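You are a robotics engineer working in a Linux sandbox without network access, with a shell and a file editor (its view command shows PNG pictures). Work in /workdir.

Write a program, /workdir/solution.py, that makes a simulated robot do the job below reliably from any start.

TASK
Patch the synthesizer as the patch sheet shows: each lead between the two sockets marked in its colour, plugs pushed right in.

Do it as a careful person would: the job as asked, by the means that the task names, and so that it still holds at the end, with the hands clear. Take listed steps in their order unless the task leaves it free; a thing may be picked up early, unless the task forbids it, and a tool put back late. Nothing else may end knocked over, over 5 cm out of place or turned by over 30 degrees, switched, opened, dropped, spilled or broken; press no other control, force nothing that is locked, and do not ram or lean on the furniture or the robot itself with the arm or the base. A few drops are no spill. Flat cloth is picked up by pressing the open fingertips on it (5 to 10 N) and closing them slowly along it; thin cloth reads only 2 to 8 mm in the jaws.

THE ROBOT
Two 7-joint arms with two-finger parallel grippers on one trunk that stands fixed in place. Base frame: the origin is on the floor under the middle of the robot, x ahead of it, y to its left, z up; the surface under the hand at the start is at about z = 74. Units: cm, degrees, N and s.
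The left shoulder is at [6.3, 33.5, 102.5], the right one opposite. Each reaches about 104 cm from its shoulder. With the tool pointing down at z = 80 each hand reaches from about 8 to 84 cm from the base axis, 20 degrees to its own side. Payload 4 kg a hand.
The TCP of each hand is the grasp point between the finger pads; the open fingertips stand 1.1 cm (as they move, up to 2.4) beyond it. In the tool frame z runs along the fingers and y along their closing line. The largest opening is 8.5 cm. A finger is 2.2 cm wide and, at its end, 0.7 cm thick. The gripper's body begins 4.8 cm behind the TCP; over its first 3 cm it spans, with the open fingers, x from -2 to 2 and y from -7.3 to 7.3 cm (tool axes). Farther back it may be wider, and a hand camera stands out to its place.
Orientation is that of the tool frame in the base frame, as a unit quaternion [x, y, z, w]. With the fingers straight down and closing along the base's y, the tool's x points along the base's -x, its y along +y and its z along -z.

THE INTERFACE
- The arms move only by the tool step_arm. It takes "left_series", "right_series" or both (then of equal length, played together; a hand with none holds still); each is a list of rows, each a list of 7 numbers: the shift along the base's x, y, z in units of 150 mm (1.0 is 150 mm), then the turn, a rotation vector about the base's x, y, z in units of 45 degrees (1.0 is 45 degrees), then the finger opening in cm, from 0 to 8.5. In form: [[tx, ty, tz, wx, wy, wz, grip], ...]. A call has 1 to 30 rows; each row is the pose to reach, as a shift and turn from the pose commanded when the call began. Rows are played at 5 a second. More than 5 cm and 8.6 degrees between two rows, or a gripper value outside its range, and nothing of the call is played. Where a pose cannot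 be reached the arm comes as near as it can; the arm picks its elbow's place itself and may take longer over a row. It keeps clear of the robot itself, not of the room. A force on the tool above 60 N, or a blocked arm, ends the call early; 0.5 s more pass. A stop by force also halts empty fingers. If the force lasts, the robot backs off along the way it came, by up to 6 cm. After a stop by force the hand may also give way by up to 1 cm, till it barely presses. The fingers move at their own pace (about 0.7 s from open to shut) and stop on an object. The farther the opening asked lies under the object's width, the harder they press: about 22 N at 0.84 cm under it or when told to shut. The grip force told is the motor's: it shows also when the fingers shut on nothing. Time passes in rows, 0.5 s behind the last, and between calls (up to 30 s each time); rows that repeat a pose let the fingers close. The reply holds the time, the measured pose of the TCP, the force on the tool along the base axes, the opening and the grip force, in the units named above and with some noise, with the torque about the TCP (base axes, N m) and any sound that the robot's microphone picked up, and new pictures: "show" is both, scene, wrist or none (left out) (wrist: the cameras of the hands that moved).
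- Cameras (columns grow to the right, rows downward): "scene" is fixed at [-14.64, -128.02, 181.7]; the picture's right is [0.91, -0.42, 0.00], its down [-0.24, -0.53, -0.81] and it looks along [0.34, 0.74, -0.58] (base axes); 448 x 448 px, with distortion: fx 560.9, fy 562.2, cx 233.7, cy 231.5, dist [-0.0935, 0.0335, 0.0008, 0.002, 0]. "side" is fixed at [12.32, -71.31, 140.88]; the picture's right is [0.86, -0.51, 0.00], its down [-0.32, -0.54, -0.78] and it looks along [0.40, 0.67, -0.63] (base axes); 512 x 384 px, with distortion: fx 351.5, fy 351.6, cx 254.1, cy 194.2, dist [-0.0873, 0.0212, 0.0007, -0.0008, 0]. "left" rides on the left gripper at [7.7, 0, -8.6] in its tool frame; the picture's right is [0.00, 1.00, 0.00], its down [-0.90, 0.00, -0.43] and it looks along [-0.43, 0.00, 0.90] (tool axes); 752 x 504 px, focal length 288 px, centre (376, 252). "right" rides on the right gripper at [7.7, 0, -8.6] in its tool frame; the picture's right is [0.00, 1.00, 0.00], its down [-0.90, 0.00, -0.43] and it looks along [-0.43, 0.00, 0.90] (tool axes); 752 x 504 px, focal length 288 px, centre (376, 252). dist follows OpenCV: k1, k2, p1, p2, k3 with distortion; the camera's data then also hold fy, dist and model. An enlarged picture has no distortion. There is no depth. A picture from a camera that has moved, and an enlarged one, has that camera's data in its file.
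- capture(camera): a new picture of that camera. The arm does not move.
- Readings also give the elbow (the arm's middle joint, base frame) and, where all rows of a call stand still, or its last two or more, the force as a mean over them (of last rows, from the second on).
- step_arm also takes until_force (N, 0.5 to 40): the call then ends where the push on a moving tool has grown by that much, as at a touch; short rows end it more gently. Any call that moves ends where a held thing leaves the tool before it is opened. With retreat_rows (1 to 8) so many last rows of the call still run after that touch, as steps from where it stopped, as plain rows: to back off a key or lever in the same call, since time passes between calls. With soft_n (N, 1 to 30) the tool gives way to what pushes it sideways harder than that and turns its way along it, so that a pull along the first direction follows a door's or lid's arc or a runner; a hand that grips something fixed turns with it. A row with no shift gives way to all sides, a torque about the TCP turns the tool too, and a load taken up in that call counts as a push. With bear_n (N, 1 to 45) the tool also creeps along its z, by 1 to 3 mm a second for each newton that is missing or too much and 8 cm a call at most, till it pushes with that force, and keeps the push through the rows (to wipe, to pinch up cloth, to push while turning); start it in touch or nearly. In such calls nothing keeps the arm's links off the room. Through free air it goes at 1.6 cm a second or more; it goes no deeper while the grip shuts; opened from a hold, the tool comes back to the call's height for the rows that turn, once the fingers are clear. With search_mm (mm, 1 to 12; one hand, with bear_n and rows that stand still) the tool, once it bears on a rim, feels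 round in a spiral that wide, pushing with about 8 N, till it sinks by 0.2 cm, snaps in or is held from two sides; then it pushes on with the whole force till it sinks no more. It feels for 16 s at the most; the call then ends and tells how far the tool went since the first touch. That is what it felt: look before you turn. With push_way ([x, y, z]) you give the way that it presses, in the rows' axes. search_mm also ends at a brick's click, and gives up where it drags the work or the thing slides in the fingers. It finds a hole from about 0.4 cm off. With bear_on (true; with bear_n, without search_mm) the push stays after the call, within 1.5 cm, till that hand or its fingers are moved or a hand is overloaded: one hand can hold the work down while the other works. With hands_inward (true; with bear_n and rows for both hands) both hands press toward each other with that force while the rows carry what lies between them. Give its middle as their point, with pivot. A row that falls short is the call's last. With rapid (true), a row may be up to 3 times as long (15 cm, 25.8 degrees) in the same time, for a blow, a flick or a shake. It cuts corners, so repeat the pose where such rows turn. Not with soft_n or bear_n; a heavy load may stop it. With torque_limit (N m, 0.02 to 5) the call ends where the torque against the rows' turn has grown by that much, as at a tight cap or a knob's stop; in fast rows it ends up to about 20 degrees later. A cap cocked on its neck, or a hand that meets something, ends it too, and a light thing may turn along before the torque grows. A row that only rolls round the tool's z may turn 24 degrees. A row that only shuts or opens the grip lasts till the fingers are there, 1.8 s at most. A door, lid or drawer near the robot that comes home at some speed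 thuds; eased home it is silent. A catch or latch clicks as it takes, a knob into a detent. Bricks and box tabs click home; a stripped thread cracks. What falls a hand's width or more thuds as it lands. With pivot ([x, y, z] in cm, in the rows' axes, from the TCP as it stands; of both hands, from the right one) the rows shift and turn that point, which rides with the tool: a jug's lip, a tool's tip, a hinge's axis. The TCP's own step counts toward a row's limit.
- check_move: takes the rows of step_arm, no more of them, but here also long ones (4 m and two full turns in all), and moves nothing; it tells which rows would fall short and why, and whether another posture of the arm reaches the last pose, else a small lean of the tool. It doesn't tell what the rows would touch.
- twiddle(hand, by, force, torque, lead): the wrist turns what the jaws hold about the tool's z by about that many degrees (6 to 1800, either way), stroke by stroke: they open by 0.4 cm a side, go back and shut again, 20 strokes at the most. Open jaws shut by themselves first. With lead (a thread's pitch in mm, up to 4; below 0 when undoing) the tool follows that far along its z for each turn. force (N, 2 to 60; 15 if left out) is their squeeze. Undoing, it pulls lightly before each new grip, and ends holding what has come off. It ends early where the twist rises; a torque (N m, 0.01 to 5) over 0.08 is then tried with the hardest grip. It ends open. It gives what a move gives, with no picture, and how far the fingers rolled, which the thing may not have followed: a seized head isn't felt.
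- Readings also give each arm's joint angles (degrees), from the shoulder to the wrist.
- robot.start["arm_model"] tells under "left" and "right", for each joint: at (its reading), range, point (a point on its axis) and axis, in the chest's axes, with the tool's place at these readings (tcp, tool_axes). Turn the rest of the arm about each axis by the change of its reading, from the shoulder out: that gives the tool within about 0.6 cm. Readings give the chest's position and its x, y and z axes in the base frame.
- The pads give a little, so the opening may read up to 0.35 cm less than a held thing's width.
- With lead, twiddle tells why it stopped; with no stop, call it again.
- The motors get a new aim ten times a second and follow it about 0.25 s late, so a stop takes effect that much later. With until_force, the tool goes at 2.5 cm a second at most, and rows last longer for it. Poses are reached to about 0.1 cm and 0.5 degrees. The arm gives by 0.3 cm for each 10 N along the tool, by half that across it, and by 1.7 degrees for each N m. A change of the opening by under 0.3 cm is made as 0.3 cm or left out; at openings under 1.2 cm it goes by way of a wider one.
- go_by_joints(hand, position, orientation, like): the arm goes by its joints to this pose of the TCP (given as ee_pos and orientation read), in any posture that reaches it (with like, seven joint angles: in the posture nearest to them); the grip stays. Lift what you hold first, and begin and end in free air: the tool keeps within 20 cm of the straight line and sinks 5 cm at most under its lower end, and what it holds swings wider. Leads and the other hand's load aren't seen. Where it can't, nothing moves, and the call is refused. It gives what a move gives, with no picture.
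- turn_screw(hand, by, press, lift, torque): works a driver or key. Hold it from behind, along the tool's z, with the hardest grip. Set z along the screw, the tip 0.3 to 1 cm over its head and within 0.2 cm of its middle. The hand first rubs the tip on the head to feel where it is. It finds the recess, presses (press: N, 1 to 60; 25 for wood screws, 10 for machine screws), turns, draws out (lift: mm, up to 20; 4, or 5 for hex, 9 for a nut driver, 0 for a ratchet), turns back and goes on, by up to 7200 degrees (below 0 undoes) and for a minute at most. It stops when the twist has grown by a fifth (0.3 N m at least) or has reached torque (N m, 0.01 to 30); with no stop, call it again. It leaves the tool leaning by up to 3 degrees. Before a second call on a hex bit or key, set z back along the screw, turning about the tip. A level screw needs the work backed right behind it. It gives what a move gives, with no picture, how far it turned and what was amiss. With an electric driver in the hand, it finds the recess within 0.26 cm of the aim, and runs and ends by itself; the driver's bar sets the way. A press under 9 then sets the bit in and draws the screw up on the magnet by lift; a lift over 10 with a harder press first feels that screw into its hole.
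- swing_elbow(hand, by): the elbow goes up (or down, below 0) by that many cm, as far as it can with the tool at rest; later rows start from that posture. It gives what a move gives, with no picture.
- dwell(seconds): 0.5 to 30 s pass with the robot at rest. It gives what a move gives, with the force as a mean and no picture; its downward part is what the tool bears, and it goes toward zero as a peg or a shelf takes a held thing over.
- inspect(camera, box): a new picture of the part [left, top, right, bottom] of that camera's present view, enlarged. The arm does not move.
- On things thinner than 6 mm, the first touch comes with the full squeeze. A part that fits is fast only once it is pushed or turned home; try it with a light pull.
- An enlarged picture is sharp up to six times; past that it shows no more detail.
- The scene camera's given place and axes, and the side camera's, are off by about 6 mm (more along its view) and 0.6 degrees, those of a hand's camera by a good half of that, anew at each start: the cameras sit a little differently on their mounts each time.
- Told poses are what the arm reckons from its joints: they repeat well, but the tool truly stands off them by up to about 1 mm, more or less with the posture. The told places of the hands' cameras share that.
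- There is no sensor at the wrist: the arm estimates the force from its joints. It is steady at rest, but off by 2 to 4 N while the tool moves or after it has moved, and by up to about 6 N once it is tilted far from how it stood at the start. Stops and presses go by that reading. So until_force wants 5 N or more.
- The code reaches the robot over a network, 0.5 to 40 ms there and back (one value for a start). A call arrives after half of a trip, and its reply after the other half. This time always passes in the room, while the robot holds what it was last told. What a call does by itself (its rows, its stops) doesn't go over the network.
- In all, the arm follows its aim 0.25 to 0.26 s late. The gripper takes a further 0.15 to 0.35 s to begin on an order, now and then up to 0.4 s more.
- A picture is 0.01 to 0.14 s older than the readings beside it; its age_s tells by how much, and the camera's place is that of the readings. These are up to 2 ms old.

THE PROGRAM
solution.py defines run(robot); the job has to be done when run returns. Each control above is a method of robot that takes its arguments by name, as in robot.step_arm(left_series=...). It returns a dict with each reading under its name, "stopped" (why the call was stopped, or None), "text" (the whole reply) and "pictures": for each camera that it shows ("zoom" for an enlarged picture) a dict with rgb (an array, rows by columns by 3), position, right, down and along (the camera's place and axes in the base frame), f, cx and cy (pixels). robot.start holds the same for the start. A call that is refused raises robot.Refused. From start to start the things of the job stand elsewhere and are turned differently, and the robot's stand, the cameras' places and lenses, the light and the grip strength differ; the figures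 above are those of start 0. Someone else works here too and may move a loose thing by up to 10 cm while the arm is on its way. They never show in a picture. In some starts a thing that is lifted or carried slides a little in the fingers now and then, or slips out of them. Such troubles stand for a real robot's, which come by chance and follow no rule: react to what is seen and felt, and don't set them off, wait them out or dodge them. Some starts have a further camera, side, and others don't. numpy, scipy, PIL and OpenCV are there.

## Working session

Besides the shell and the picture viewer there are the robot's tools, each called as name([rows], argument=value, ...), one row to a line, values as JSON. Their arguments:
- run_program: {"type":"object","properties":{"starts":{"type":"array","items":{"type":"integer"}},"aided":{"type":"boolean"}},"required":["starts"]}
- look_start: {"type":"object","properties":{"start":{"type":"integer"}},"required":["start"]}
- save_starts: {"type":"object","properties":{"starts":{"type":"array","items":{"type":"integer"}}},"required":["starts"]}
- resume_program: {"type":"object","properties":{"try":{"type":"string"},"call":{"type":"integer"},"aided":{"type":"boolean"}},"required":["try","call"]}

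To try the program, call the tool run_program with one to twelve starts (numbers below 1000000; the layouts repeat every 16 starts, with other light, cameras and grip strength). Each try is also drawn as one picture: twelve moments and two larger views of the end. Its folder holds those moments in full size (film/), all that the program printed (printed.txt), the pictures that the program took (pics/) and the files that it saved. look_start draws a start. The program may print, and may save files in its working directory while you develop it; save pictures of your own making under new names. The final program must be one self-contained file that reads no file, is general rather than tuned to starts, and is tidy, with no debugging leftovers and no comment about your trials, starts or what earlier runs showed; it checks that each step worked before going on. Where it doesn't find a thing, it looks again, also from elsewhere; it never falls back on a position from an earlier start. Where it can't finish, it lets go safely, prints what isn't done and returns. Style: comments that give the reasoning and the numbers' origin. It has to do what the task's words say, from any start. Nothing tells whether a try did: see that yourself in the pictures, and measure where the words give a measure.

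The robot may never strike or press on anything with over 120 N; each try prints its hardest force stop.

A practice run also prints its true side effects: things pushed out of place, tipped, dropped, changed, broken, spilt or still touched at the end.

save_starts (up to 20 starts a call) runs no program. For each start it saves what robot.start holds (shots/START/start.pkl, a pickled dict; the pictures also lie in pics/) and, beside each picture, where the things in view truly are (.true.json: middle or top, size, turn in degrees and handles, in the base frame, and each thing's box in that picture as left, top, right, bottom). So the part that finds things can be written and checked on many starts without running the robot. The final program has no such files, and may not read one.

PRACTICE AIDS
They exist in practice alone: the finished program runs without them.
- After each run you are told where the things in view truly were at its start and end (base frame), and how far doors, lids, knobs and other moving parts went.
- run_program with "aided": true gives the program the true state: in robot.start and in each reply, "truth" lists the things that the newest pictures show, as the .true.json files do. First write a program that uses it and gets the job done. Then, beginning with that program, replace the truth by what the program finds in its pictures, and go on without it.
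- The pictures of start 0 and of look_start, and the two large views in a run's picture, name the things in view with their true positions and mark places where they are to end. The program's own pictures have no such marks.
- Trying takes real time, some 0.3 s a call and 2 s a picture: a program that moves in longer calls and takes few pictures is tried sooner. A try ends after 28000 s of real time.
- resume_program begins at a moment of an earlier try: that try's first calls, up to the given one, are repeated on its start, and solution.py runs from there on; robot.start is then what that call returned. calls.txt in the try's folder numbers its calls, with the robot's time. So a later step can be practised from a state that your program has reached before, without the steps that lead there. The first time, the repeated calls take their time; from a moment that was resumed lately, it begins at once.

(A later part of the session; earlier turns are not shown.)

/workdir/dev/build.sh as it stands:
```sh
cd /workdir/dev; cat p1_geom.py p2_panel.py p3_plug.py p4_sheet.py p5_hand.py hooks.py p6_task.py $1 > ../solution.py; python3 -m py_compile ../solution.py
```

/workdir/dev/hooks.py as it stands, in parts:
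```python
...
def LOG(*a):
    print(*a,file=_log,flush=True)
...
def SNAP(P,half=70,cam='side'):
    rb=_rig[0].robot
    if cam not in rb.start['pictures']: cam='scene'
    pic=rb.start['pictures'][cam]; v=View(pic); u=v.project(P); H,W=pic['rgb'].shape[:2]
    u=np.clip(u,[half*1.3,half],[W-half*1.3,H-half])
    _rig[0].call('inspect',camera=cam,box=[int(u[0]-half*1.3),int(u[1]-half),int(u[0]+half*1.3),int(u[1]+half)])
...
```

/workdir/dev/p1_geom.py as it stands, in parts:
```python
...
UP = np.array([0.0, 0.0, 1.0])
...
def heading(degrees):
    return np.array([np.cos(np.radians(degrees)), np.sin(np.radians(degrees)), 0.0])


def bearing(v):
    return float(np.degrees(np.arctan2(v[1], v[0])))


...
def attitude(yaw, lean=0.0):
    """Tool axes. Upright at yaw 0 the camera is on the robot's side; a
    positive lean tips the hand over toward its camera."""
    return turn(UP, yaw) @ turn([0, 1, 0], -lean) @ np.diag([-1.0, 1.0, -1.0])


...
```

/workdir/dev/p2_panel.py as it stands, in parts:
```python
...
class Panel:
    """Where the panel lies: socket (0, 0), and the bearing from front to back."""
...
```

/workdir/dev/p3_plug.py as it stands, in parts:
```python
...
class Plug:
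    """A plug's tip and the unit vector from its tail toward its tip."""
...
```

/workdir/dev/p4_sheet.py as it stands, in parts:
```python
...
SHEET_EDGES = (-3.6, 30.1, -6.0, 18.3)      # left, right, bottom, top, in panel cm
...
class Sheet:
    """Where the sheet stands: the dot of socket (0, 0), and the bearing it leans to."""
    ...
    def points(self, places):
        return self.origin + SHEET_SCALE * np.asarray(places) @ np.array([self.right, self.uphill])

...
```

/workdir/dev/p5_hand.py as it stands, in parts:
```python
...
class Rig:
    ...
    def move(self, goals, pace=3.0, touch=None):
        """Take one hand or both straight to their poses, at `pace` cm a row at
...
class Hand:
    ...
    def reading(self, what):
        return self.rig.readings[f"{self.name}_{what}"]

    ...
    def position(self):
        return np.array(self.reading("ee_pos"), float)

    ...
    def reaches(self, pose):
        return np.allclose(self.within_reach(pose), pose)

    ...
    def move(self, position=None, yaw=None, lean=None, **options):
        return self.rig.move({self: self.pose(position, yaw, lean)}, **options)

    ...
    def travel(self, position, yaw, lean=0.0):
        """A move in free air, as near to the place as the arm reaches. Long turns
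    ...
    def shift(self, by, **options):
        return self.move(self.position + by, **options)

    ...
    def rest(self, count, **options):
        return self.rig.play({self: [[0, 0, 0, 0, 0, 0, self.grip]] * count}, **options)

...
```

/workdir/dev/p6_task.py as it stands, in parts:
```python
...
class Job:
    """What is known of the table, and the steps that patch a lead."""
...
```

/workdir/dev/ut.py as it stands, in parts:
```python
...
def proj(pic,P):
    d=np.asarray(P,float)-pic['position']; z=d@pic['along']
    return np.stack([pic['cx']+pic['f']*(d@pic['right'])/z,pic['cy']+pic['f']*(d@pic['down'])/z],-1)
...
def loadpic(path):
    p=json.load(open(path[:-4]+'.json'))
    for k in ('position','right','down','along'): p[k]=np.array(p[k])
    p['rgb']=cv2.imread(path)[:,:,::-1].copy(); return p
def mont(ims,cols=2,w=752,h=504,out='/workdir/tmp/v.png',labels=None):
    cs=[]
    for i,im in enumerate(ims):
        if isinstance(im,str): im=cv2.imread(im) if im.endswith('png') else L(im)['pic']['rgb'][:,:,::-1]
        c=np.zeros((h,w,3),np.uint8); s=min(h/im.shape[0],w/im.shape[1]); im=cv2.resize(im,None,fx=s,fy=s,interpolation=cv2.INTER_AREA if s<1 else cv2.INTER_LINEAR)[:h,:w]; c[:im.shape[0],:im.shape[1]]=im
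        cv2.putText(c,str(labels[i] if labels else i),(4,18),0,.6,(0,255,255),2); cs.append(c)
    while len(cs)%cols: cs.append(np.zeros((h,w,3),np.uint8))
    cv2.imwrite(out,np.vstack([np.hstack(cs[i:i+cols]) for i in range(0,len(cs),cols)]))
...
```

View /workdir/tmp/v.png

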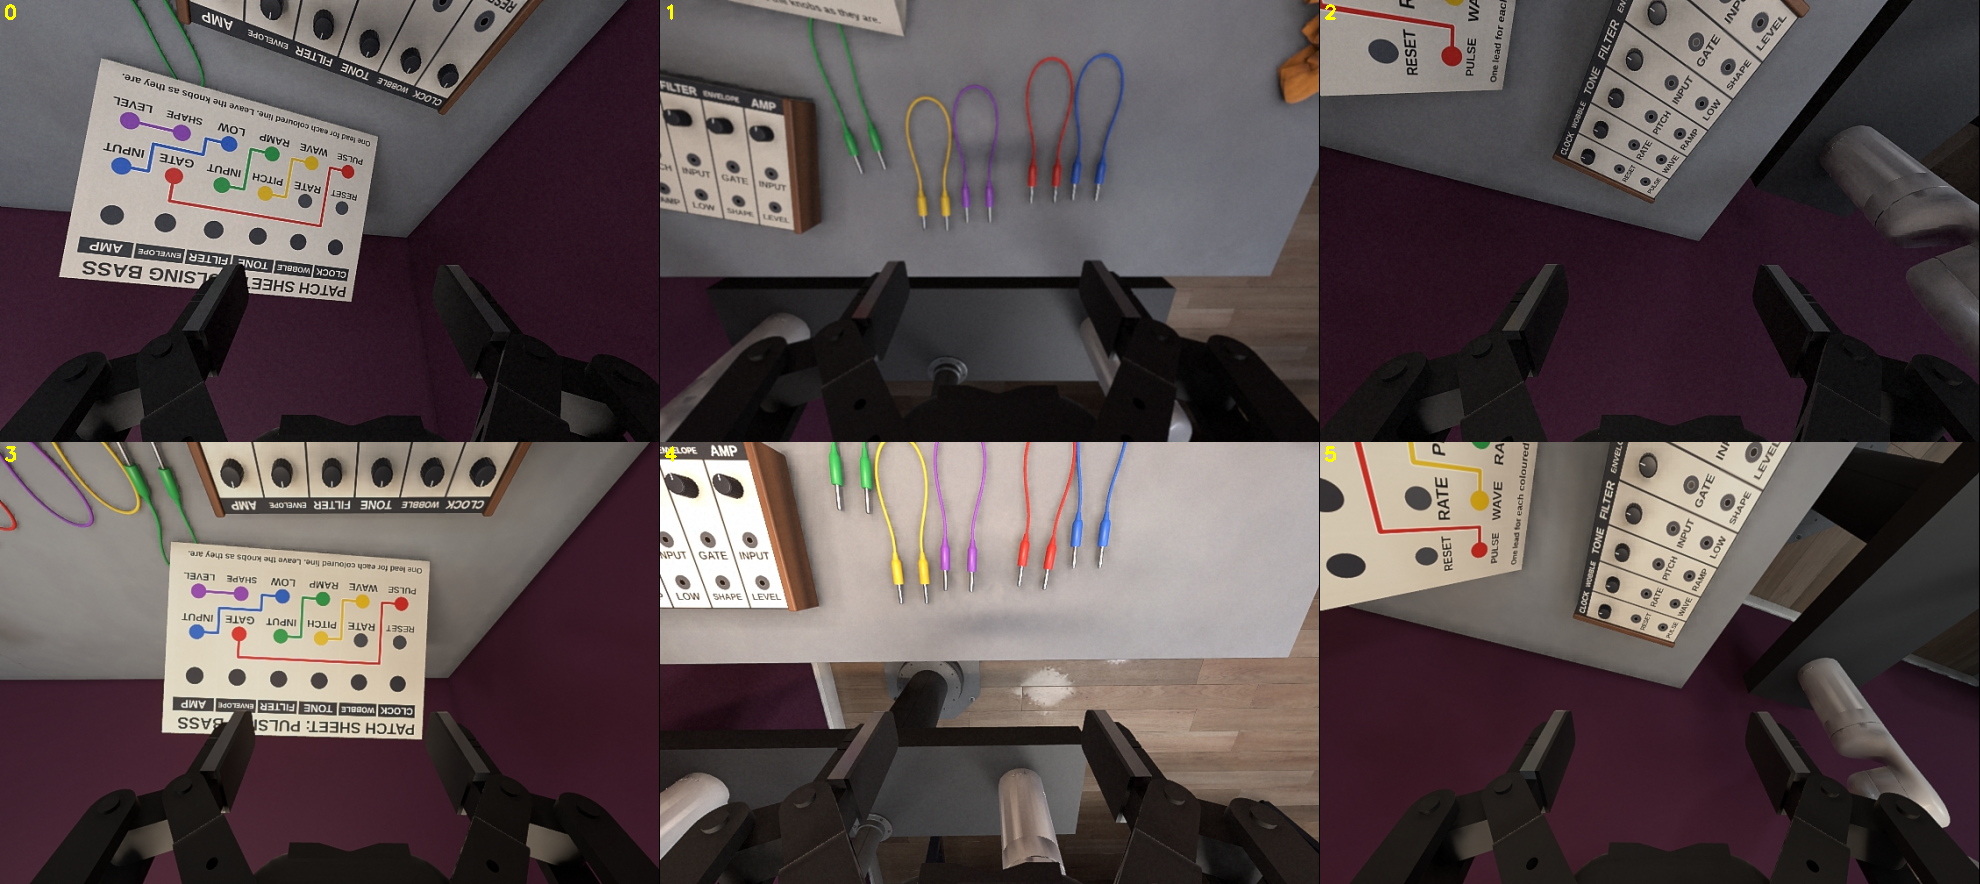

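```bash
cd /workdir/dev; ls ../runs/020_start43/film ../runs/021_start11 ../runs/021_start11/film; python3 - <<'E'
from ut import *
ims=[]
for s in (7,11):
    for cam in ('scene','side'):
        f=glob.glob(f'/workdir/shots/{s}/pics/*{cam}.png')
        if not f: continue
        p=loadpic(f[0]); 
        c={7:(60,12,80),11:(72,-6,80)}[s]
        u=proj(p,c); h=70
        im=p['rgb'][max(0,int(u[1]-h)):int(u[1]+h),max(0,int(u[0]-h*1.3)):int(u[0]+h*1.3),::-1]
        ims.append(im.copy())
mont(ims,2,800,600)
E
```

```text
../runs/020_start43/film:
00_0s.png
01_89s.png
02_263s.png
03_542s.png
04_926s.png
05_1416s.png
06_1935s.png
07_2933s.png
08_3429s.png
09_4003s.png
10_4918s.png
11_5475s.png

../runs/021_start11:
calls.txt
film
film.png
log.txt
pics
printed.txt
solution.py
state.pkl

../runs/021_start11/film:
00_0s.png
01_14s.png
02_20s.png
03_35s.png
04_52s.png
05_67s.png
06_73s.png
07_83s.png
08_95s.png
09_108s.png
10_116s.png
11_124s.png
```

View /workdir/tmp/v.png

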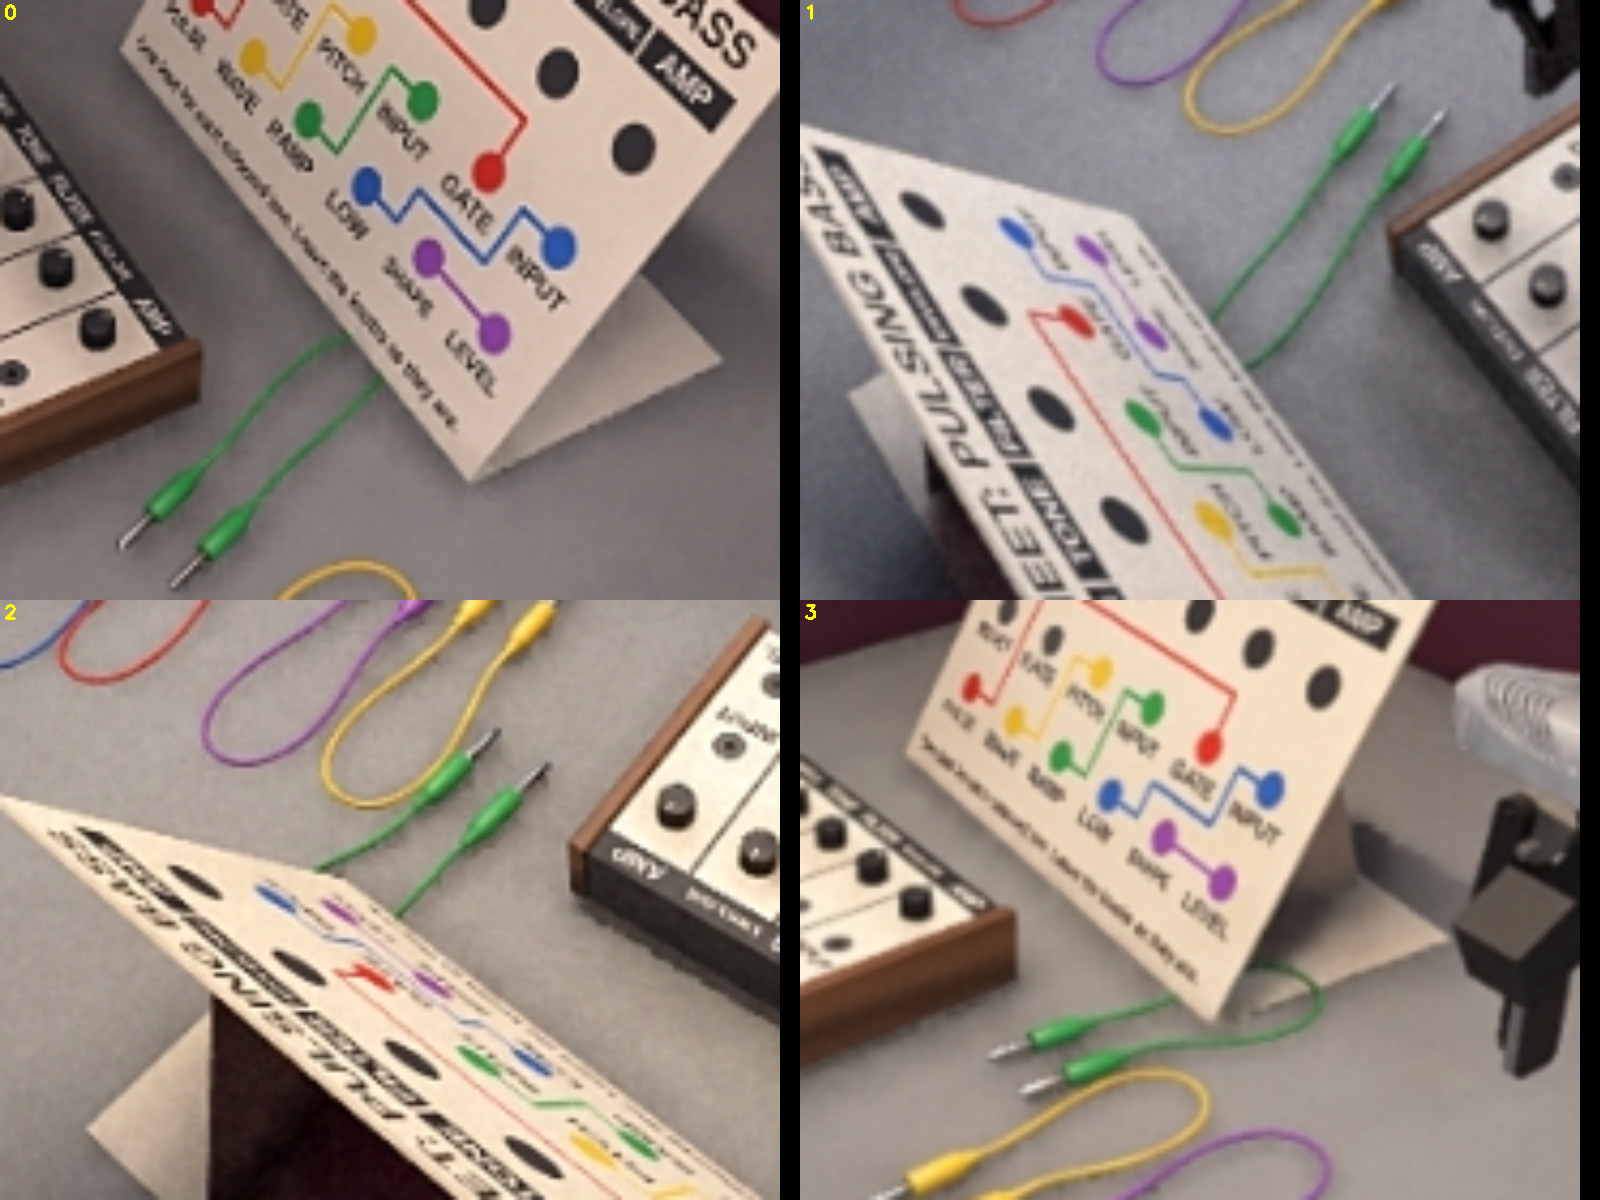

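```bash
cd /workdir/dev; grep -n "^#5[0-4] \|^#4[6-9] " ../runs/021_start11/log.txt | cut -c1-200; grep -n "^#5[1-5] " ../runs/021_start7/log.txt | cut -c1-200; python3 - <<'E'
import pickle
for s in (7,11): print(pickle.load(open(f'/workdir/runs/021_start{s}/state.pkl','rb')))
E
cat x0.py xs.sh
```

```text
52:#46 t=95 step_ r pick>glide p=[ 57.74 -10.16  82.65] y=-6 l=0 F=[2.1, -0.5, 0.3] w=2.16 g=0.0 q=17 47 -12 78 10 56 142 
53:#47 t=97 step_ r pick>glide p=[ 57.7  -10.14  78.57] y=-6 l=-0 F=[0.9, -0.6, 1.0] w=2.16 g=0.0 q=18 51 -10 79 10 51 143 
54:#48 t=99 step_ r pick>glide p=[ 57.72 -10.1   76.76] y=-6 l=0 F=[0.8, -0.2, 2.0] w=2.2 g=0.4 q=18 52 -10 80 10 49 142 
55:#49 t=101 step_ r pick>set_grip>rest p=[ 57.76 -10.19  76.78] y=-7 l=0 F=[1.1, -1.8, 2.7] w=0.64 g=28.7 q=18 52 -10 80 10 49 142 
57:#50 t=103 step_ l travel>glide p=[ 55.29  14.27 111.05] y=110 l=20 F=[1.2, 1.3, -2.3] w=8.52 g=0.0 q=34 45 19 32 3 118 53 
58:#51 PIC left shots>look
60:#52 t=104 step_ r shift>glide p=[ 57.78 -10.12  78.69] y=-6 l=-0 F=[0.3, -1.0, -0.7] w=0.64 g=28.2 q=18 51 -10 78 10 52 142 
61:#53 t=108 step_ r shift>glide p=[ 53.71 -11.94  79.41] y=-6 l=-0 F=[-0.5, 0.1, -0.6] w=0.64 g=28.2 q=17 46 -11 89 11 47 141 
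62:#54 PIC left shots>look
57:#51 t=112 step_ r pick>glide p=[41.09  7.6  78.64] y=11 l=-0 F=[-0.7, -0.9, 1.6] w=2.24 g=0.2 q=43 48 -10 86 10 48 134 
58:#52 t=115 step_ r pick>glide p=[41.11  7.66 76.53] y=11 l=-0 F=[-0.3, 0.7, 1.8] w=2.24 g=0.0 q=44 50 -10 86 11 45 133 
59:#53 t=117 step_ r pick>set_grip>rest p=[41.11  7.66 76.53] y=11 l=-0 F=[-0.4, 0.5, 1.8] w=0.59 g=30.9 q=44 50 -10 86 11 45 133 
61:#54 t=119 step_ l travel>glide p=[ 44.46  32.01 111.2 ] y=110 l=20 F=[0.1, 0.4, -1.4] w=8.52 g=0.0 q=20 17 8 78 15 96 58 
62:#55 PIC left shots>look
{'panel': (array([39.67294514, 49.26625952, 79.17629165]), -10.884816422663095), 'sheet': (array([67.0214117 , 39.03952952, 81.5       ]), -10.144063466106346), 'ml': array([-4.15489973e-01,  1.25191034e-01,  5.99306736e-01,  1.68305461e-04,
       -3.80303475e-03, -9.55454039e-04]), 'mr': array([-1.66445698e-01,  1.15982655e-01, -3.54292271e-01,  1.17557518e-05,
       -3.93653635e-04,  2.81889742e-03]), 'held': (array([1.40600127, 0.        , 1.84149628]), array([0.9999755 , 0.        , 0.00700005])), 'yl': 109.95021435114131, 'yr': 370.907935449438}
{'panel': (array([47.79895538, 30.30859557, 79.20740451]), -1.0420745069913897), 'sheet': (array([77.33184278, 26.18810312, 81.5       ]), -6.203007724431714), 'ml': array([-0.45300754, -0.23334062, -0.39668675,  0.00339925, -0.00457701,
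       -0.00107254]), 'mr': array([ 0.07731858, -0.0183443 ,  0.46713612,  0.001366  ,  0.0011967 ,
        0.00714325]), 'held': (array([1.43038536, 0.        , 2.03218551]), array([ 0.99998235, -0.        ,  0.00594059])), 'yl': 110.10984184713976, 'yr': 353.4623202009187}

def setup(robot):
    job=Job(robot); left=job.left; right=job.right; _rig[0]=job.rig
    left.grip=2.5; right.grip=0
    left.last_yaw=190; right.last_yaw=90
    robot.start['pictures']={c:robot.capture(camera=c)['pictures'][c] for c in ('side',)}
    def shots():
        P=left.position+(0,0,3)
        SNAP(P,45,'side'); left.look()
        LOG('torque',left.reading('torque'),left.reading('ft_force'))
    return job,left,right,shots
r=$(ls -d /workdir/runs/* | tail -1); grep -v PIC $r/log.txt | cut -c1-210; python3 -c "
from ut import *
f=sorted(glob.glob('$r/pics/*.png'),key=lambda x:int(os.path.basename(x).split('_')[0])); f=[x for x in f if 'side' not in os.path.basename(x)]
mont(f[0::2]+f[1::2],len(f)//2,400,300)"
```

```bash
cd /workdir/dev; cat > x2.py <<'E'


def run(robot):
    job=Job(robot); left=job.left; right=job.right; _rig[0]=job.rig
    s=7 if right.position[0]<50 else 11
    st=_pickle.load(open(f'/workdir/runs/021_start{s}/state.pkl','rb')) if False else STATES[s]
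    job.panel=Panel(*st['panel']); job.sheet=sh=Sheet(*st['sheet']); left.mount=np.array(st['ml']); right.mount=np.array(st['mr'])
    right.held=Plug(*st['held']); right.grip=0; right.last_yaw=st['yr']; left.last_yaw=110
    robot.start['pictures']={c:robot.capture(camera=c)['pictures'][c] for c in ('side','scene')}
    cam='scene' if s==7 else 'side'
    l,r,b,t=SHEET_EDGES
    corner=sh.points((r,b))
    def shots():
        SNAP(corner+(0,0,4),60 if s==7 else 85,cam); LOG('F',right.reading('ft_force'),left.reading('ft_force'))
    spot=sh.points((r-15,-0.5))
    yaw=max(bearing(sh.back),bearing(spot-left.shoulder)+10); lean=10
    ax=attitude(yaw,lean)
    place=spot-ax@(-1.1,0,2.4)
    left.grip=0
    left.travel(place+20*UP-6*sh.back,yaw,lean)
    left.move(place+4*UP,touch=8)
    shots()
    left.shift(-8*UP,pace=0.3,touch=10)
    left.rest(3)
    shots()
    right.shift(2*UP)
    goal=corner+36*sh.right-2*sh.back+6*UP
    p0=right.position
    for k in range(1,7):
        ok=right.move(p0+(goal-p0)*k/6,pace=0.5,touch=12); shots()
        if not ok: break
E
python3 - <<'E'
import pickle,numpy as np
out={}
for s in (7,11):
    d=pickle.load(open(f'/workdir/runs/021_start{s}/state.pkl','rb'))
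    def c(v):
        if isinstance(v,tuple): return [c(x) for x in v]
        return np.asarray(v).tolist()
    out[s]={k:c(v) for k,v in d.items()}
open('/workdir/dev/x2.py','a').write('\nSTATES='+repr(out)+'\n')
E
sh build.sh x2.py
```

```text
(no output)
```

resume_program(try="021_start11", call=49)

```text
start 11: the program ran to its end; ended at 150 s after 24 calls; force stops 0; side effects: patch sheet is still touched; green lead a is still touched; picture: runs/022_start11/film.png
truly, at the start (base frame, cm): red patch lead middle [60.8, -34.8, 74.3]; red plug middle [49.5, -35.7, 74.7], turned -97.0 degrees; red plug middle [50.0, -31.8, 74.7], turned 83.0 degrees; yellow patch lead middle [58.7, -15.0, 74.3]; yellow plug middle [47.6, -17.0, 74.7], turned -90.0 degrees; yellow plug middle [47.6, -13.0, 74.7], turned 90.0 degrees; green patch lead middle [71.1, -10.5, 74.5]; green plug middle [60.0, -10.4, 74.7], turned -96.0 degrees; green plug middle [60.4, -6.5, 74.7], turned 84.0 degrees; blue patch lead middle [63.7, -41.6, 74.4]; blue plug middle [52.6, -43.4, 74.7], turned -90.0 degrees; blue plug middle [52.6, -39.4, 74.7], turned 90.0 degrees; purple patch lead middle [60.5, -22.9, 74.3]; purple plug middle [49.3, -24.2, 74.7], turned -94.0 degrees; purple plug middle [49.5, -20.2, 74.7], turned 87.0 degrees; synthesizer amp knob middle [58.2, 3.7, 80.0], turned to 135.0 degrees (shut 0.0, open 270.0)
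truly, at the end (base frame, cm): red patch lead middle [60.8, -34.8, 74.3]; red plug middle [49.5, -35.7, 74.7], turned -97.0 degrees; red plug middle [50.0, -31.8, 74.7], turned 83.0 degrees; yellow patch lead middle [58.8, -14.8, 74.3]; yellow plug middle [47.6, -17.0, 74.7], turned -91.0 degrees; yellow plug middle [47.8, -13.0, 74.7], turned 98.0 degrees; green patch lead middle [72.4, -31.4, 76.3]; green plug middle [66.1, -45.5, 79.2], turned 78.0 degrees; green plug middle [67.6, -14.2, 74.7], turned -148.0 degrees; blue patch lead middle [63.7, -41.6, 74.4]; blue plug middle [52.6, -43.4, 74.7], turned -90.0 degrees; blue plug middle [52.6, -39.4, 74.7], turned 90.0 degrees; purple patch lead middle [60.5, -22.9, 74.3]; purple plug middle [49.3, -24.2, 74.7], turned -94.0 degrees; purple plug middle [49.5, -20.2, 74.7], turned 87.0 degrees; patch sheet middle [82.3, -2.7, 87.3], turned -88.0 degrees
truly, parts that move: synthesizer amp knob turns from 0 (shut) to 270 (open) degrees: 135 at the start, 135 to 135 on the way, 135 at the end; synthesizer tone knob turns from 0 (shut) to 270 (open) degrees: 135 at the start, 135 to 135 on the way, 135 at the end; synthesizer filter knob turns from 0 (shut) to 270 (open) degrees: 135 at the start, 135 to 135 on the way, 135 at the end; synthesizer envelope knob turns from 0 (shut) to 270 (open) degrees: 135 at the start, 135 to 135 on the way, 135 at the end; synthesizer clock knob turns from 0 (shut) to 270 (open) degrees: 135 at the start, 135 to 135 on the way, 135 at the end
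```

```bash
cd /workdir/dev; cat > xs2.sh <<'E'
r=$(ls -d /workdir/runs/* | tail -1); grep -v PIC $r/log.txt | cut -c1-170; python3 -c "
from ut import *
f=sorted(glob.glob('$r/pics/*zoom.png'),key=lambda x:int(os.path.basename(x).split('_')[0]))
mont(f,4,440,340)"
E
sh xs2.sh
```

```text
#1 t=104 step_ l travel>glide p=[ 58.25  18.91 108.66] y=52 l=-0 F=[-0.9, -0.2, -0.6] w=0.0 g=22.7 q=12 33 -5 54 2 93 112 
#2 t=107 step_ l travel>glide p=[ 65.7    9.6  102.18] y=-6 l=0 F=[1.0, 0.3, -2.1] w=0.0 g=22.9 q=18 52 -15 30 12 98 160 
#3 t=108 step_ l travel>glide p=[ 67.57   8.94 103.18] y=-7 l=10 F=[1.7, -0.7, -1.2] w=0.0 g=22.4 q=17 46 -15 42 14 84 159 
#4 t=116 step_ l glide p=[73.57  8.18 87.1 ] y=-7 l=10 F=[-0.5, 0.0, -2.5] w=0.0 g=22.1 q=17 60 -14 43 16 69 159 
F [1.4, -1.5, 2.9] [-0.5, 0.0, -2.5]
#6 t=120 step_ l shift>glide p=[73.57  8.18 82.99] y=-7 l=10 F=[1.9, -0.6, -2.1] w=0.0 g=22.5 q=16 62 -14 46 17 63 158 
#7 t=123 step_ l shift>glide p=[73.56  8.18 81.66] y=-7 l=10 F=[2.1, 1.0, -3.3] w=0.0 g=22.5 q=17 62 -12 47 15 62 159 stopped in row 8 (left hand): force
#8 t=124 step_ l rest p=[73.56  8.17 81.67] y=-7 l=10 F=[2.1, 1.0, -3.2] w=0.0 g=22.5 q=17 62 -12 47 15 62 159 
F [0.6, -0.4, 0.1] [2.1, 1.0, -3.2]
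#10 t=125 step_ r shift>glide p=[ 57.75 -10.13  78.75] y=-6 l=0 F=[1.1, -0.4, -0.7] w=0.64 g=28.8 q=18 51 -10 79 10 51 142 
#11 t=129 step_ r glide p=[ 58.72 -15.99  79.18] y=-6 l=0 F=[-0.2, -1.2, -0.7] w=0.64 g=28.7 q=12 49 -11 82 12 50 147 
F [-0.2, -1.2, -0.7] [2.2, 1.1, -3.2]
#13 t=133 step_ r glide p=[ 59.88 -21.79  79.57] y=-6 l=-0 F=[1.2, 0.9, 0.4] w=0.64 g=29.0 q=5 48 -11 82 11 50 154 
F [1.2, 0.9, 0.4] [1.9, 0.9, -3.2]
#15 t=137 step_ r glide p=[ 60.8  -27.65  79.92] y=-6 l=-0 F=[1.0, -0.8, -1.2] w=0.64 g=29.1 q=-2 48 -12 82 12 51 159 
F [1.0, -0.8, -1.2] [1.9, 1.1, -3.2]
#17 t=141 step_ r glide p=[ 61.91 -33.49  80.38] y=-7 l=0 F=[-0.2, 0.2, 0.3] w=0.64 g=28.2 q=-9 49 -15 80 15 53 163 
F [-0.2, 0.2, 0.3] [2.0, 1.0, -3.2]
#19 t=146 step_ r glide p=[ 62.82 -39.32  80.79] y=-7 l=0 F=[1.7, 1.1, -1.8] w=0.64 g=28.7 q=-18 51 -23 77 22 56 165 
F [1.7, 1.1, -1.8] [2.0, 1.2, -3.0]
#21 t=150 step_ r glide p=[ 63.88 -45.23  81.28] y=-6 l=0 F=[1.4, 1.1, -0.9] w=0.64 g=28.4 q=-25 54 -27 71 25 60 169 
F [1.4, 1.1, -0.9] [1.1, 0.2, -2.4]
```

View /workdir/tmp/v.png

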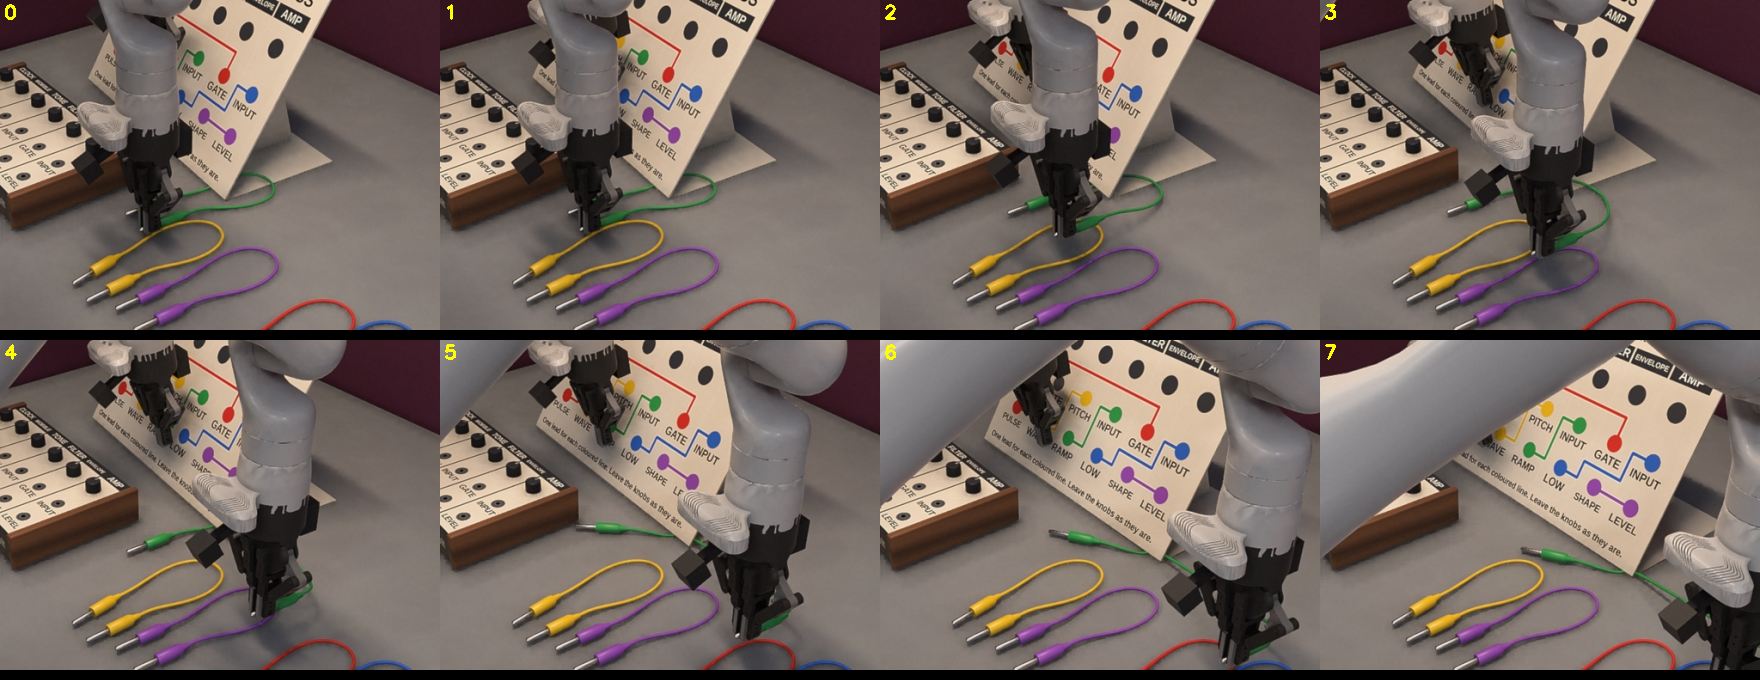

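```bash
cd /workdir/dev; sed -i 's/    left.rest(3)$/    left.rest(8,bear_n=12,bear_on=True,push_way=[0,0,-1])/' x2.py; sh build.sh x2.py
```

```text
(no output)
```

resume_program(try="021_start11", call=49)

```text
start 11: the program ran to its end; ended at 153 s after 24 calls; force stops 0; side effects: patch sheet is still touched; green lead a is still touched; picture: runs/023_start11/film.png
truly, at the start (base frame, cm): red patch lead middle [60.8, -34.8, 74.3]; red plug middle [49.5, -35.7, 74.7], turned -97.0 degrees; red plug middle [50.0, -31.8, 74.7], turned 83.0 degrees; yellow patch lead middle [58.7, -15.0, 74.3]; yellow plug middle [47.6, -17.0, 74.7], turned -90.0 degrees; yellow plug middle [47.6, -13.0, 74.7], turned 90.0 degrees; green patch lead middle [71.1, -10.5, 74.5]; green plug middle [60.0, -10.4, 74.7], turned -96.0 degrees; green plug middle [60.4, -6.5, 74.7], turned 84.0 degrees; blue patch lead middle [63.7, -41.6, 74.4]; blue plug middle [52.6, -43.4, 74.7], turned -90.0 degrees; blue plug middle [52.6, -39.4, 74.7], turned 90.0 degrees; purple patch lead middle [60.5, -22.9, 74.3]; purple plug middle [49.3, -24.2, 74.7], turned -94.0 degrees; purple plug middle [49.5, -20.2, 74.7], turned 87.0 degrees; synthesizer amp knob middle [58.2, 3.7, 80.0], turned to 135.0 degrees (shut 0.0, open 270.0)
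truly, at the end (base frame, cm): red patch lead middle [60.8, -34.8, 74.3]; red plug middle [49.5, -35.7, 74.7], turned -97.0 degrees; red plug middle [50.0, -31.8, 74.7], turned 83.0 degrees; yellow patch lead middle [58.8, -14.8, 74.3]; yellow plug middle [47.6, -17.0, 74.7], turned -91.0 degrees; yellow plug middle [47.8, -13.1, 74.7], turned 98.0 degrees; green patch lead middle [72.9, -31.5, 76.2]; green plug middle [66.2, -45.4, 79.1], turned 102.0 degrees; green plug middle [68.3, -14.2, 74.7], turned -151.0 degrees; blue patch lead middle [63.7, -41.6, 74.4]; blue plug middle [52.6, -43.4, 74.7], turned -90.0 degrees; blue plug middle [52.6, -39.4, 74.7], turned 90.0 degrees; purple patch lead middle [60.5, -22.9, 74.3]; purple plug middle [49.3, -24.2, 74.7], turned -94.0 degrees; purple plug middle [49.5, -20.2, 74.7], turned 87.0 degrees; synthesizer envelope knob middle [58.3, 9.0, 80.0], turned to 135.0 degrees (shut 0.0, open 270.0)
truly, parts that move: synthesizer amp knob turns from 0 (shut) to 270 (open) degrees: 135 at the start, 135 to 135 on the way, 135 at the end; synthesizer envelope knob turns from 0 (shut) to 270 (open) degrees: 135 at the start, 135 to 135 on the way, 135 at the end
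```

```bash
cd /workdir/dev; sh xs2.sh | tail -n +5
```

```text
F [1.6, -1.3, 3.0] [0.2, 0.5, -2.1]
#6 t=121 step_ l shift>glide p=[73.56  8.2  83.06] y=-6 l=10 F=[1.7, -0.9, -1.6] w=0.0 g=22.6 q=17 61 -12 47 15 63 159 
#7 t=125 step_ l shift>glide p=[73.55  8.23 79.49] y=-6 l=10 F=[-0.5, 0.2, 6.2] w=0.0 g=19.9 q=17 64 -12 48 16 60 158 
#8 t=127 step_ l rest p=[73.53  8.25 77.54] y=-6 l=10 F=[-2.5, 1.0, 3.6] w=0.0 g=22.5 q=17 65 -12 49 16 58 158 
F [2.0, -1.3, 2.6] [-2.5, 1.0, 3.6]
#10 t=128 step_ r shift>glide p=[ 57.67 -10.13  78.63] y=-6 l=0 F=[0.3, -0.6, -1.4] w=0.64 g=28.3 q=18 51 -10 79 10 51 142 
#11 t=132 step_ r glide p=[ 58.75 -15.92  79.08] y=-6 l=-0 F=[0.6, 1.1, 0.7] w=0.64 g=28.5 q=12 50 -11 81 11 51 147 
F [0.6, 1.1, 0.7] [-1.7, 1.4, 11.1]
#13 t=137 step_ r glide p=[ 59.75 -21.81  79.5 ] y=-6 l=0 F=[2.1, -1.0, -1.4] w=0.64 g=28.2 q=5 48 -11 83 11 50 154 
F [2.1, -1.0, -1.4] [-1.5, 1.4, 11.2]
#15 t=141 step_ r glide p=[ 60.81 -27.64  79.9 ] y=-6 l=0 F=[0.2, 0.5, 0.2] w=0.64 g=29.0 q=-2 48 -12 82 12 51 160 
F [0.2, 0.5, 0.2] [-1.5, 1.5, 11.1]
#17 t=145 step_ r glide p=[ 61.76 -33.57  80.34] y=-6 l=-0 F=[1.5, 0.6, -1.2] w=0.64 g=28.2 q=-9 49 -15 80 14 53 164 
F [1.5, 0.6, -1.2] [-1.5, 1.4, 11.0]
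#19 t=149 step_ r glide p=[ 62.88 -39.35  80.77] y=-6 l=-0 F=[1.4, 0.3, -0.6] w=0.64 g=28.5 q=-18 52 -22 76 21 57 165 
F [1.4, 0.3, -0.6] [-1.4, 1.3, 11.2]
#21 t=153 step_ r glide p=[ 63.99 -45.17  81.17] y=-6 l=-0 F=[0.4, 0.5, -0.9] w=0.64 g=28.5 q=-25 54 -27 70 25 61 169 
F [0.4, 0.5, -0.9] [-1.5, 1.3, 10.8]
```

View /workdir/tmp/v.png

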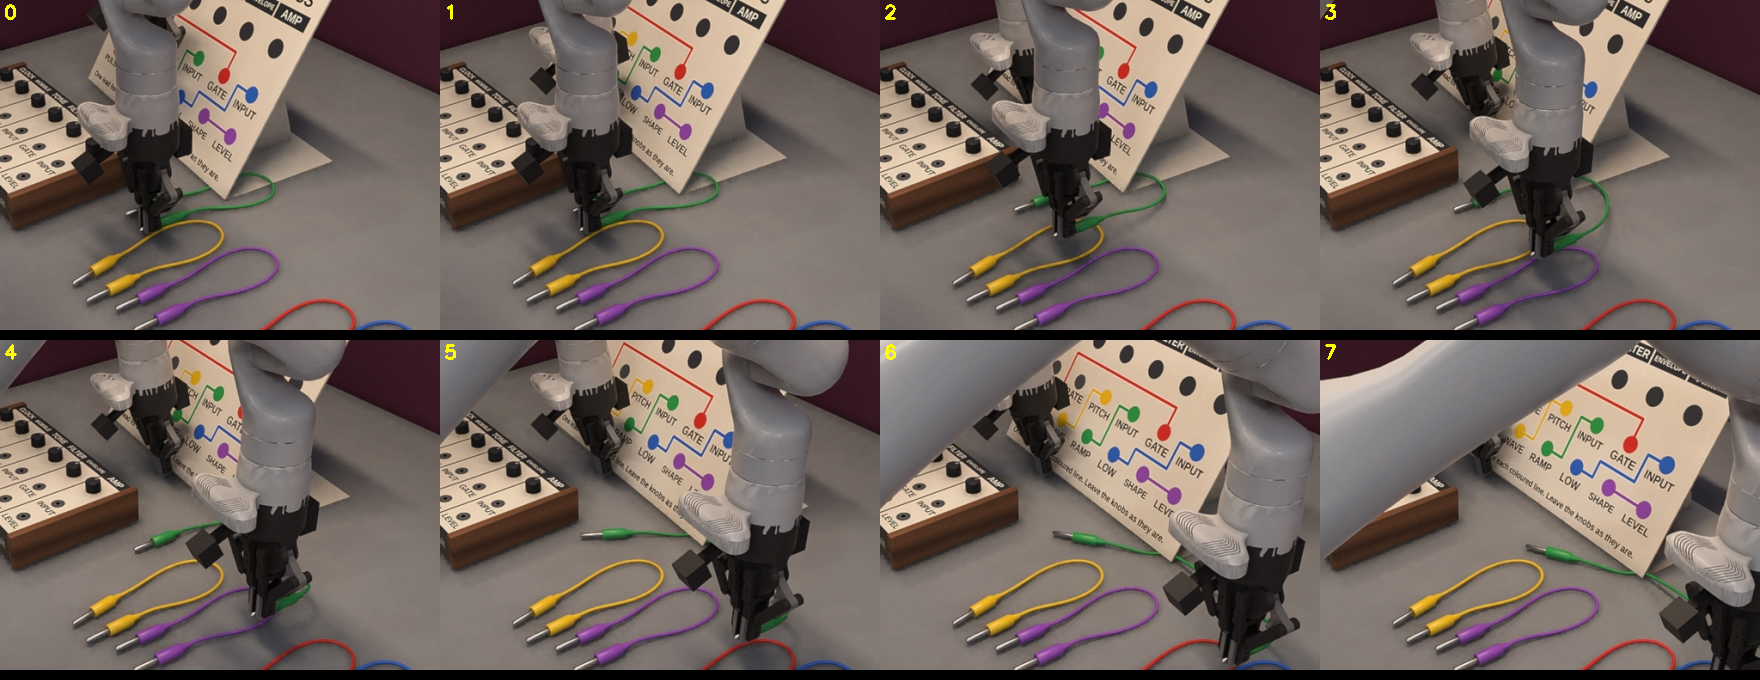

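```bash
cd /workdir/dev; python3 - <<'E'
s=open('x2.py').read()
a=s.index("    spot=sh.points"); b=s.index("\nSTATES=")
s=s[:a]+'''    right.shift(2.5*UP); right.move(lean=30)
    spot=sh.points((r,b+5.7))+2.2*sh.right
    yaw=bearing(spot-left.shoulder)+5
    for lean in range(0,45,5):
        pose=left.pose(spot,yaw,lean)
        if left.reaches(pose): break
    ax=attitude(yaw,lean)
    left.grip=0
    left.travel(spot+16*UP-8*ax[:,2],yaw,lean)
    left.move(spot-7*ax[:,2],touch=8)
    shots()
    left.move(spot,pace=0.6,touch=8)
    shots()
    goal=corner+40*heading(bearing(sh.right)-20)+5*UP
    p0=right.position
    for k in range(1,7):
        ok=right.move(p0+(goal-p0)*k/6,lean=30-5*k,pace=0.5,touch=12); shots()
        if not ok: break
'''+s[b:]
open('x2.py','w').write(s)
E
sh build.sh x2.py
```

```text
(no output)
```

resume_program(try="021_start11", call=49)

```text
start 11: the program crashed; ended at 140 s after 18 calls; force stops 0; side effects: none; picture: runs/024_start11/film.png
truly, at the start (base frame, cm): red patch lead middle [60.8, -34.8, 74.3]; red plug middle [49.5, -35.7, 74.7], turned -97.0 degrees; red plug middle [50.0, -31.8, 74.7], turned 83.0 degrees; yellow patch lead middle [58.7, -15.0, 74.3]; yellow plug middle [47.6, -17.0, 74.7], turned -90.0 degrees; yellow plug middle [47.6, -13.0, 74.7], turned 90.0 degrees; green patch lead middle [71.1, -10.5, 74.5]; green plug middle [60.0, -10.4, 74.7], turned -96.0 degrees; green plug middle [60.4, -6.5, 74.7], turned 84.0 degrees; blue patch lead middle [63.7, -41.6, 74.4]; blue plug middle [52.6, -43.4, 74.7], turned -90.0 degrees; blue plug middle [52.6, -39.4, 74.7], turned 90.0 degrees; purple patch lead middle [60.5, -22.9, 74.3]; purple plug middle [49.3, -24.2,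 74.7], turned -94.0 degrees; purple plug middle [49.5, -20.2, 74.7], turned 87.0 degrees; synthesizer amp knob middle [58.2, 3.7, 80.0], turned to 135.0 degrees (shut 0.0, open 270.0)
truly, at the end (base frame, cm): red patch lead middle [60.8, -34.8, 74.3]; red plug middle [49.5, -35.7, 74.7], turned -97.0 degrees; red plug middle [50.0, -31.8, 74.7], turned 83.0 degrees; yellow patch lead middle [58.8, -14.8, 74.3]; yellow plug middle [47.6, -17.0, 74.7], turned -90.0 degrees; yellow plug middle [47.8, -13.1, 74.7], turned 97.0 degrees; green patch lead middle [68.6, -16.2, 74.5]; green plug middle [57.2, -26.4, 74.7], turned 89.0 degrees; green plug middle [60.7, -5.4, 74.7], turned -109.0 degrees; blue patch lead middle [63.7, -41.6, 74.4]; blue plug middle [52.6, -43.4, 74.7], turned -90.0 degrees; blue plug middle [52.6, -39.4, 74.7], turned 90.0 degrees; purple patch lead middle [60.5, -22.8, 74.3]; purple plug middle [49.3, -24.2, 74.7], turned -93.0 degrees; purple plug middle [49.5, -20.2, 74.7], turned 87.0 degrees; synthesizer amp knob middle [58.2, 3.7, 80.0], turned to 135.0 degrees (shut 0.0, open 270.0)
truly, parts that move: synthesizer amp knob turns from 0 (shut) to 270 (open) degrees: 135 at the start, 135 to 135 on the way, 135 at the end
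Traceback (most recent call last):
  File "solution.py", line 1654, in run
    ok=right.move(p0+(goal-p0)*k/6,lean=30-5*k,pace=0.5,touch=12); shots()
  File "solution.py", line 802, in move
    return self.rig.move({self: self.pose(position, yaw, lean)}, **options)
           ~~~~~~~~~~~~~^^^^^^^^^^^^^^^^^^^^^^^^^^^^^^^^^^^^^^^^^^^^^^^^^^^
  File "solution.py", line 683, in move
    outcome = self.glide(goals, pace, touch)
  File "solution.py", line 704, in glide
    raise Trouble(f"a move was stopped: {reply['stopped']}")
<run_path>.Trouble: a move was stopped: stopped in row 17 (right hand): the held thing left the tool; the commanded pose is now the measured one
```

```bash
cd /workdir/dev; sh xs2.sh
```

```text
#1 t=102 step_ r shift>glide p=[ 57.65 -10.09  79.09] y=-6 l=-0 F=[-0.1, -0.5, -2.5] w=0.64 g=28.2 q=18 50 -10 79 10 52 142 
#2 t=104 step_ r glide p=[ 57.69 -10.11  79.12] y=-6 l=30 F=[1.5, -0.2, -2.2] w=0.64 g=28.5 q=50 44 24 109 27 8 112 
#3 t=108 step_ l travel>glide p=[ 55.44  12.27 107.24] y=40 l=-0 F=[1.4, 1.6, -1.1] w=0.0 g=22.9 q=18 32 -9 58 4 90 114 
#4 t=111 step_ l travel>glide p=[60.   -3.56 99.34] y=-30 l=-0 F=[1.8, -0.5, -2.0] w=0.0 g=23.1 q=29 55 -21 30 17 96 170 
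#5 t=113 step_ l travel>glide p=[ 68.1   -9.03 103.19] y=-29 l=20 F=[1.5, 0.1, -3.5] w=0.0 g=23.0 q=30 53 -20 31 20 78 169 
#6 t=120 step_ l glide p=[ 70.92 -10.96  87.82] y=-29 l=20 F=[0.9, -0.8, -0.3] w=0.0 g=22.8 q=29 62 -19 39 22 60 166 
F [1.4, 0.3, -1.8] [0.9, -0.8, -0.3]
#8 t=123 step_ l glide p=[ 72.39 -11.95  83.04] y=-29 l=20 F=[2.2, 0.6, -4.4] w=0.0 g=22.9 q=30 68 -19 35 22 58 167 stopped in row 14 (left hand): force
F [1.6, 0.4, -1.6] [2.2, 0.6, -4.4]
#10 t=127 step_ r glide p=[ 56.71 -15.97  79.27] y=-6 l=25 F=[2.4, 0.9, -0.6] w=0.64 g=28.5 q=36 40 14 112 31 8 118 
F [2.4, 0.9, -0.6] [2.9, 0.0, -2.5]
#12 t=132 step_ r glide p=[ 55.9  -21.88  79.49] y=-6 l=20 F=[1.6, 1.3, -0.2] w=0.64 g=28.6 q=18 37 2 113 32 13 126 
F [1.6, 1.3, -0.2] [3.0, 0.0, -2.5]
#14 t=136 step_ r glide p=[ 54.91 -27.84  79.59] y=-6 l=15 F=[2.8, 0.9, -1.7] w=0.64 g=28.5 q=2 37 -9 111 28 20 140 
F [2.8, 0.9, -1.7] [2.3, 0.5, -3.5]
#16 t=140 step_ r glide p=[ 54.   -33.63  79.85] y=-6 l=10 F=[1.0, 0.0, 0.6] w=0.0 g=24.2 q=-11 38 -16 109 27 26 150 stopped in row 17 (right hand): the held thing left t
```

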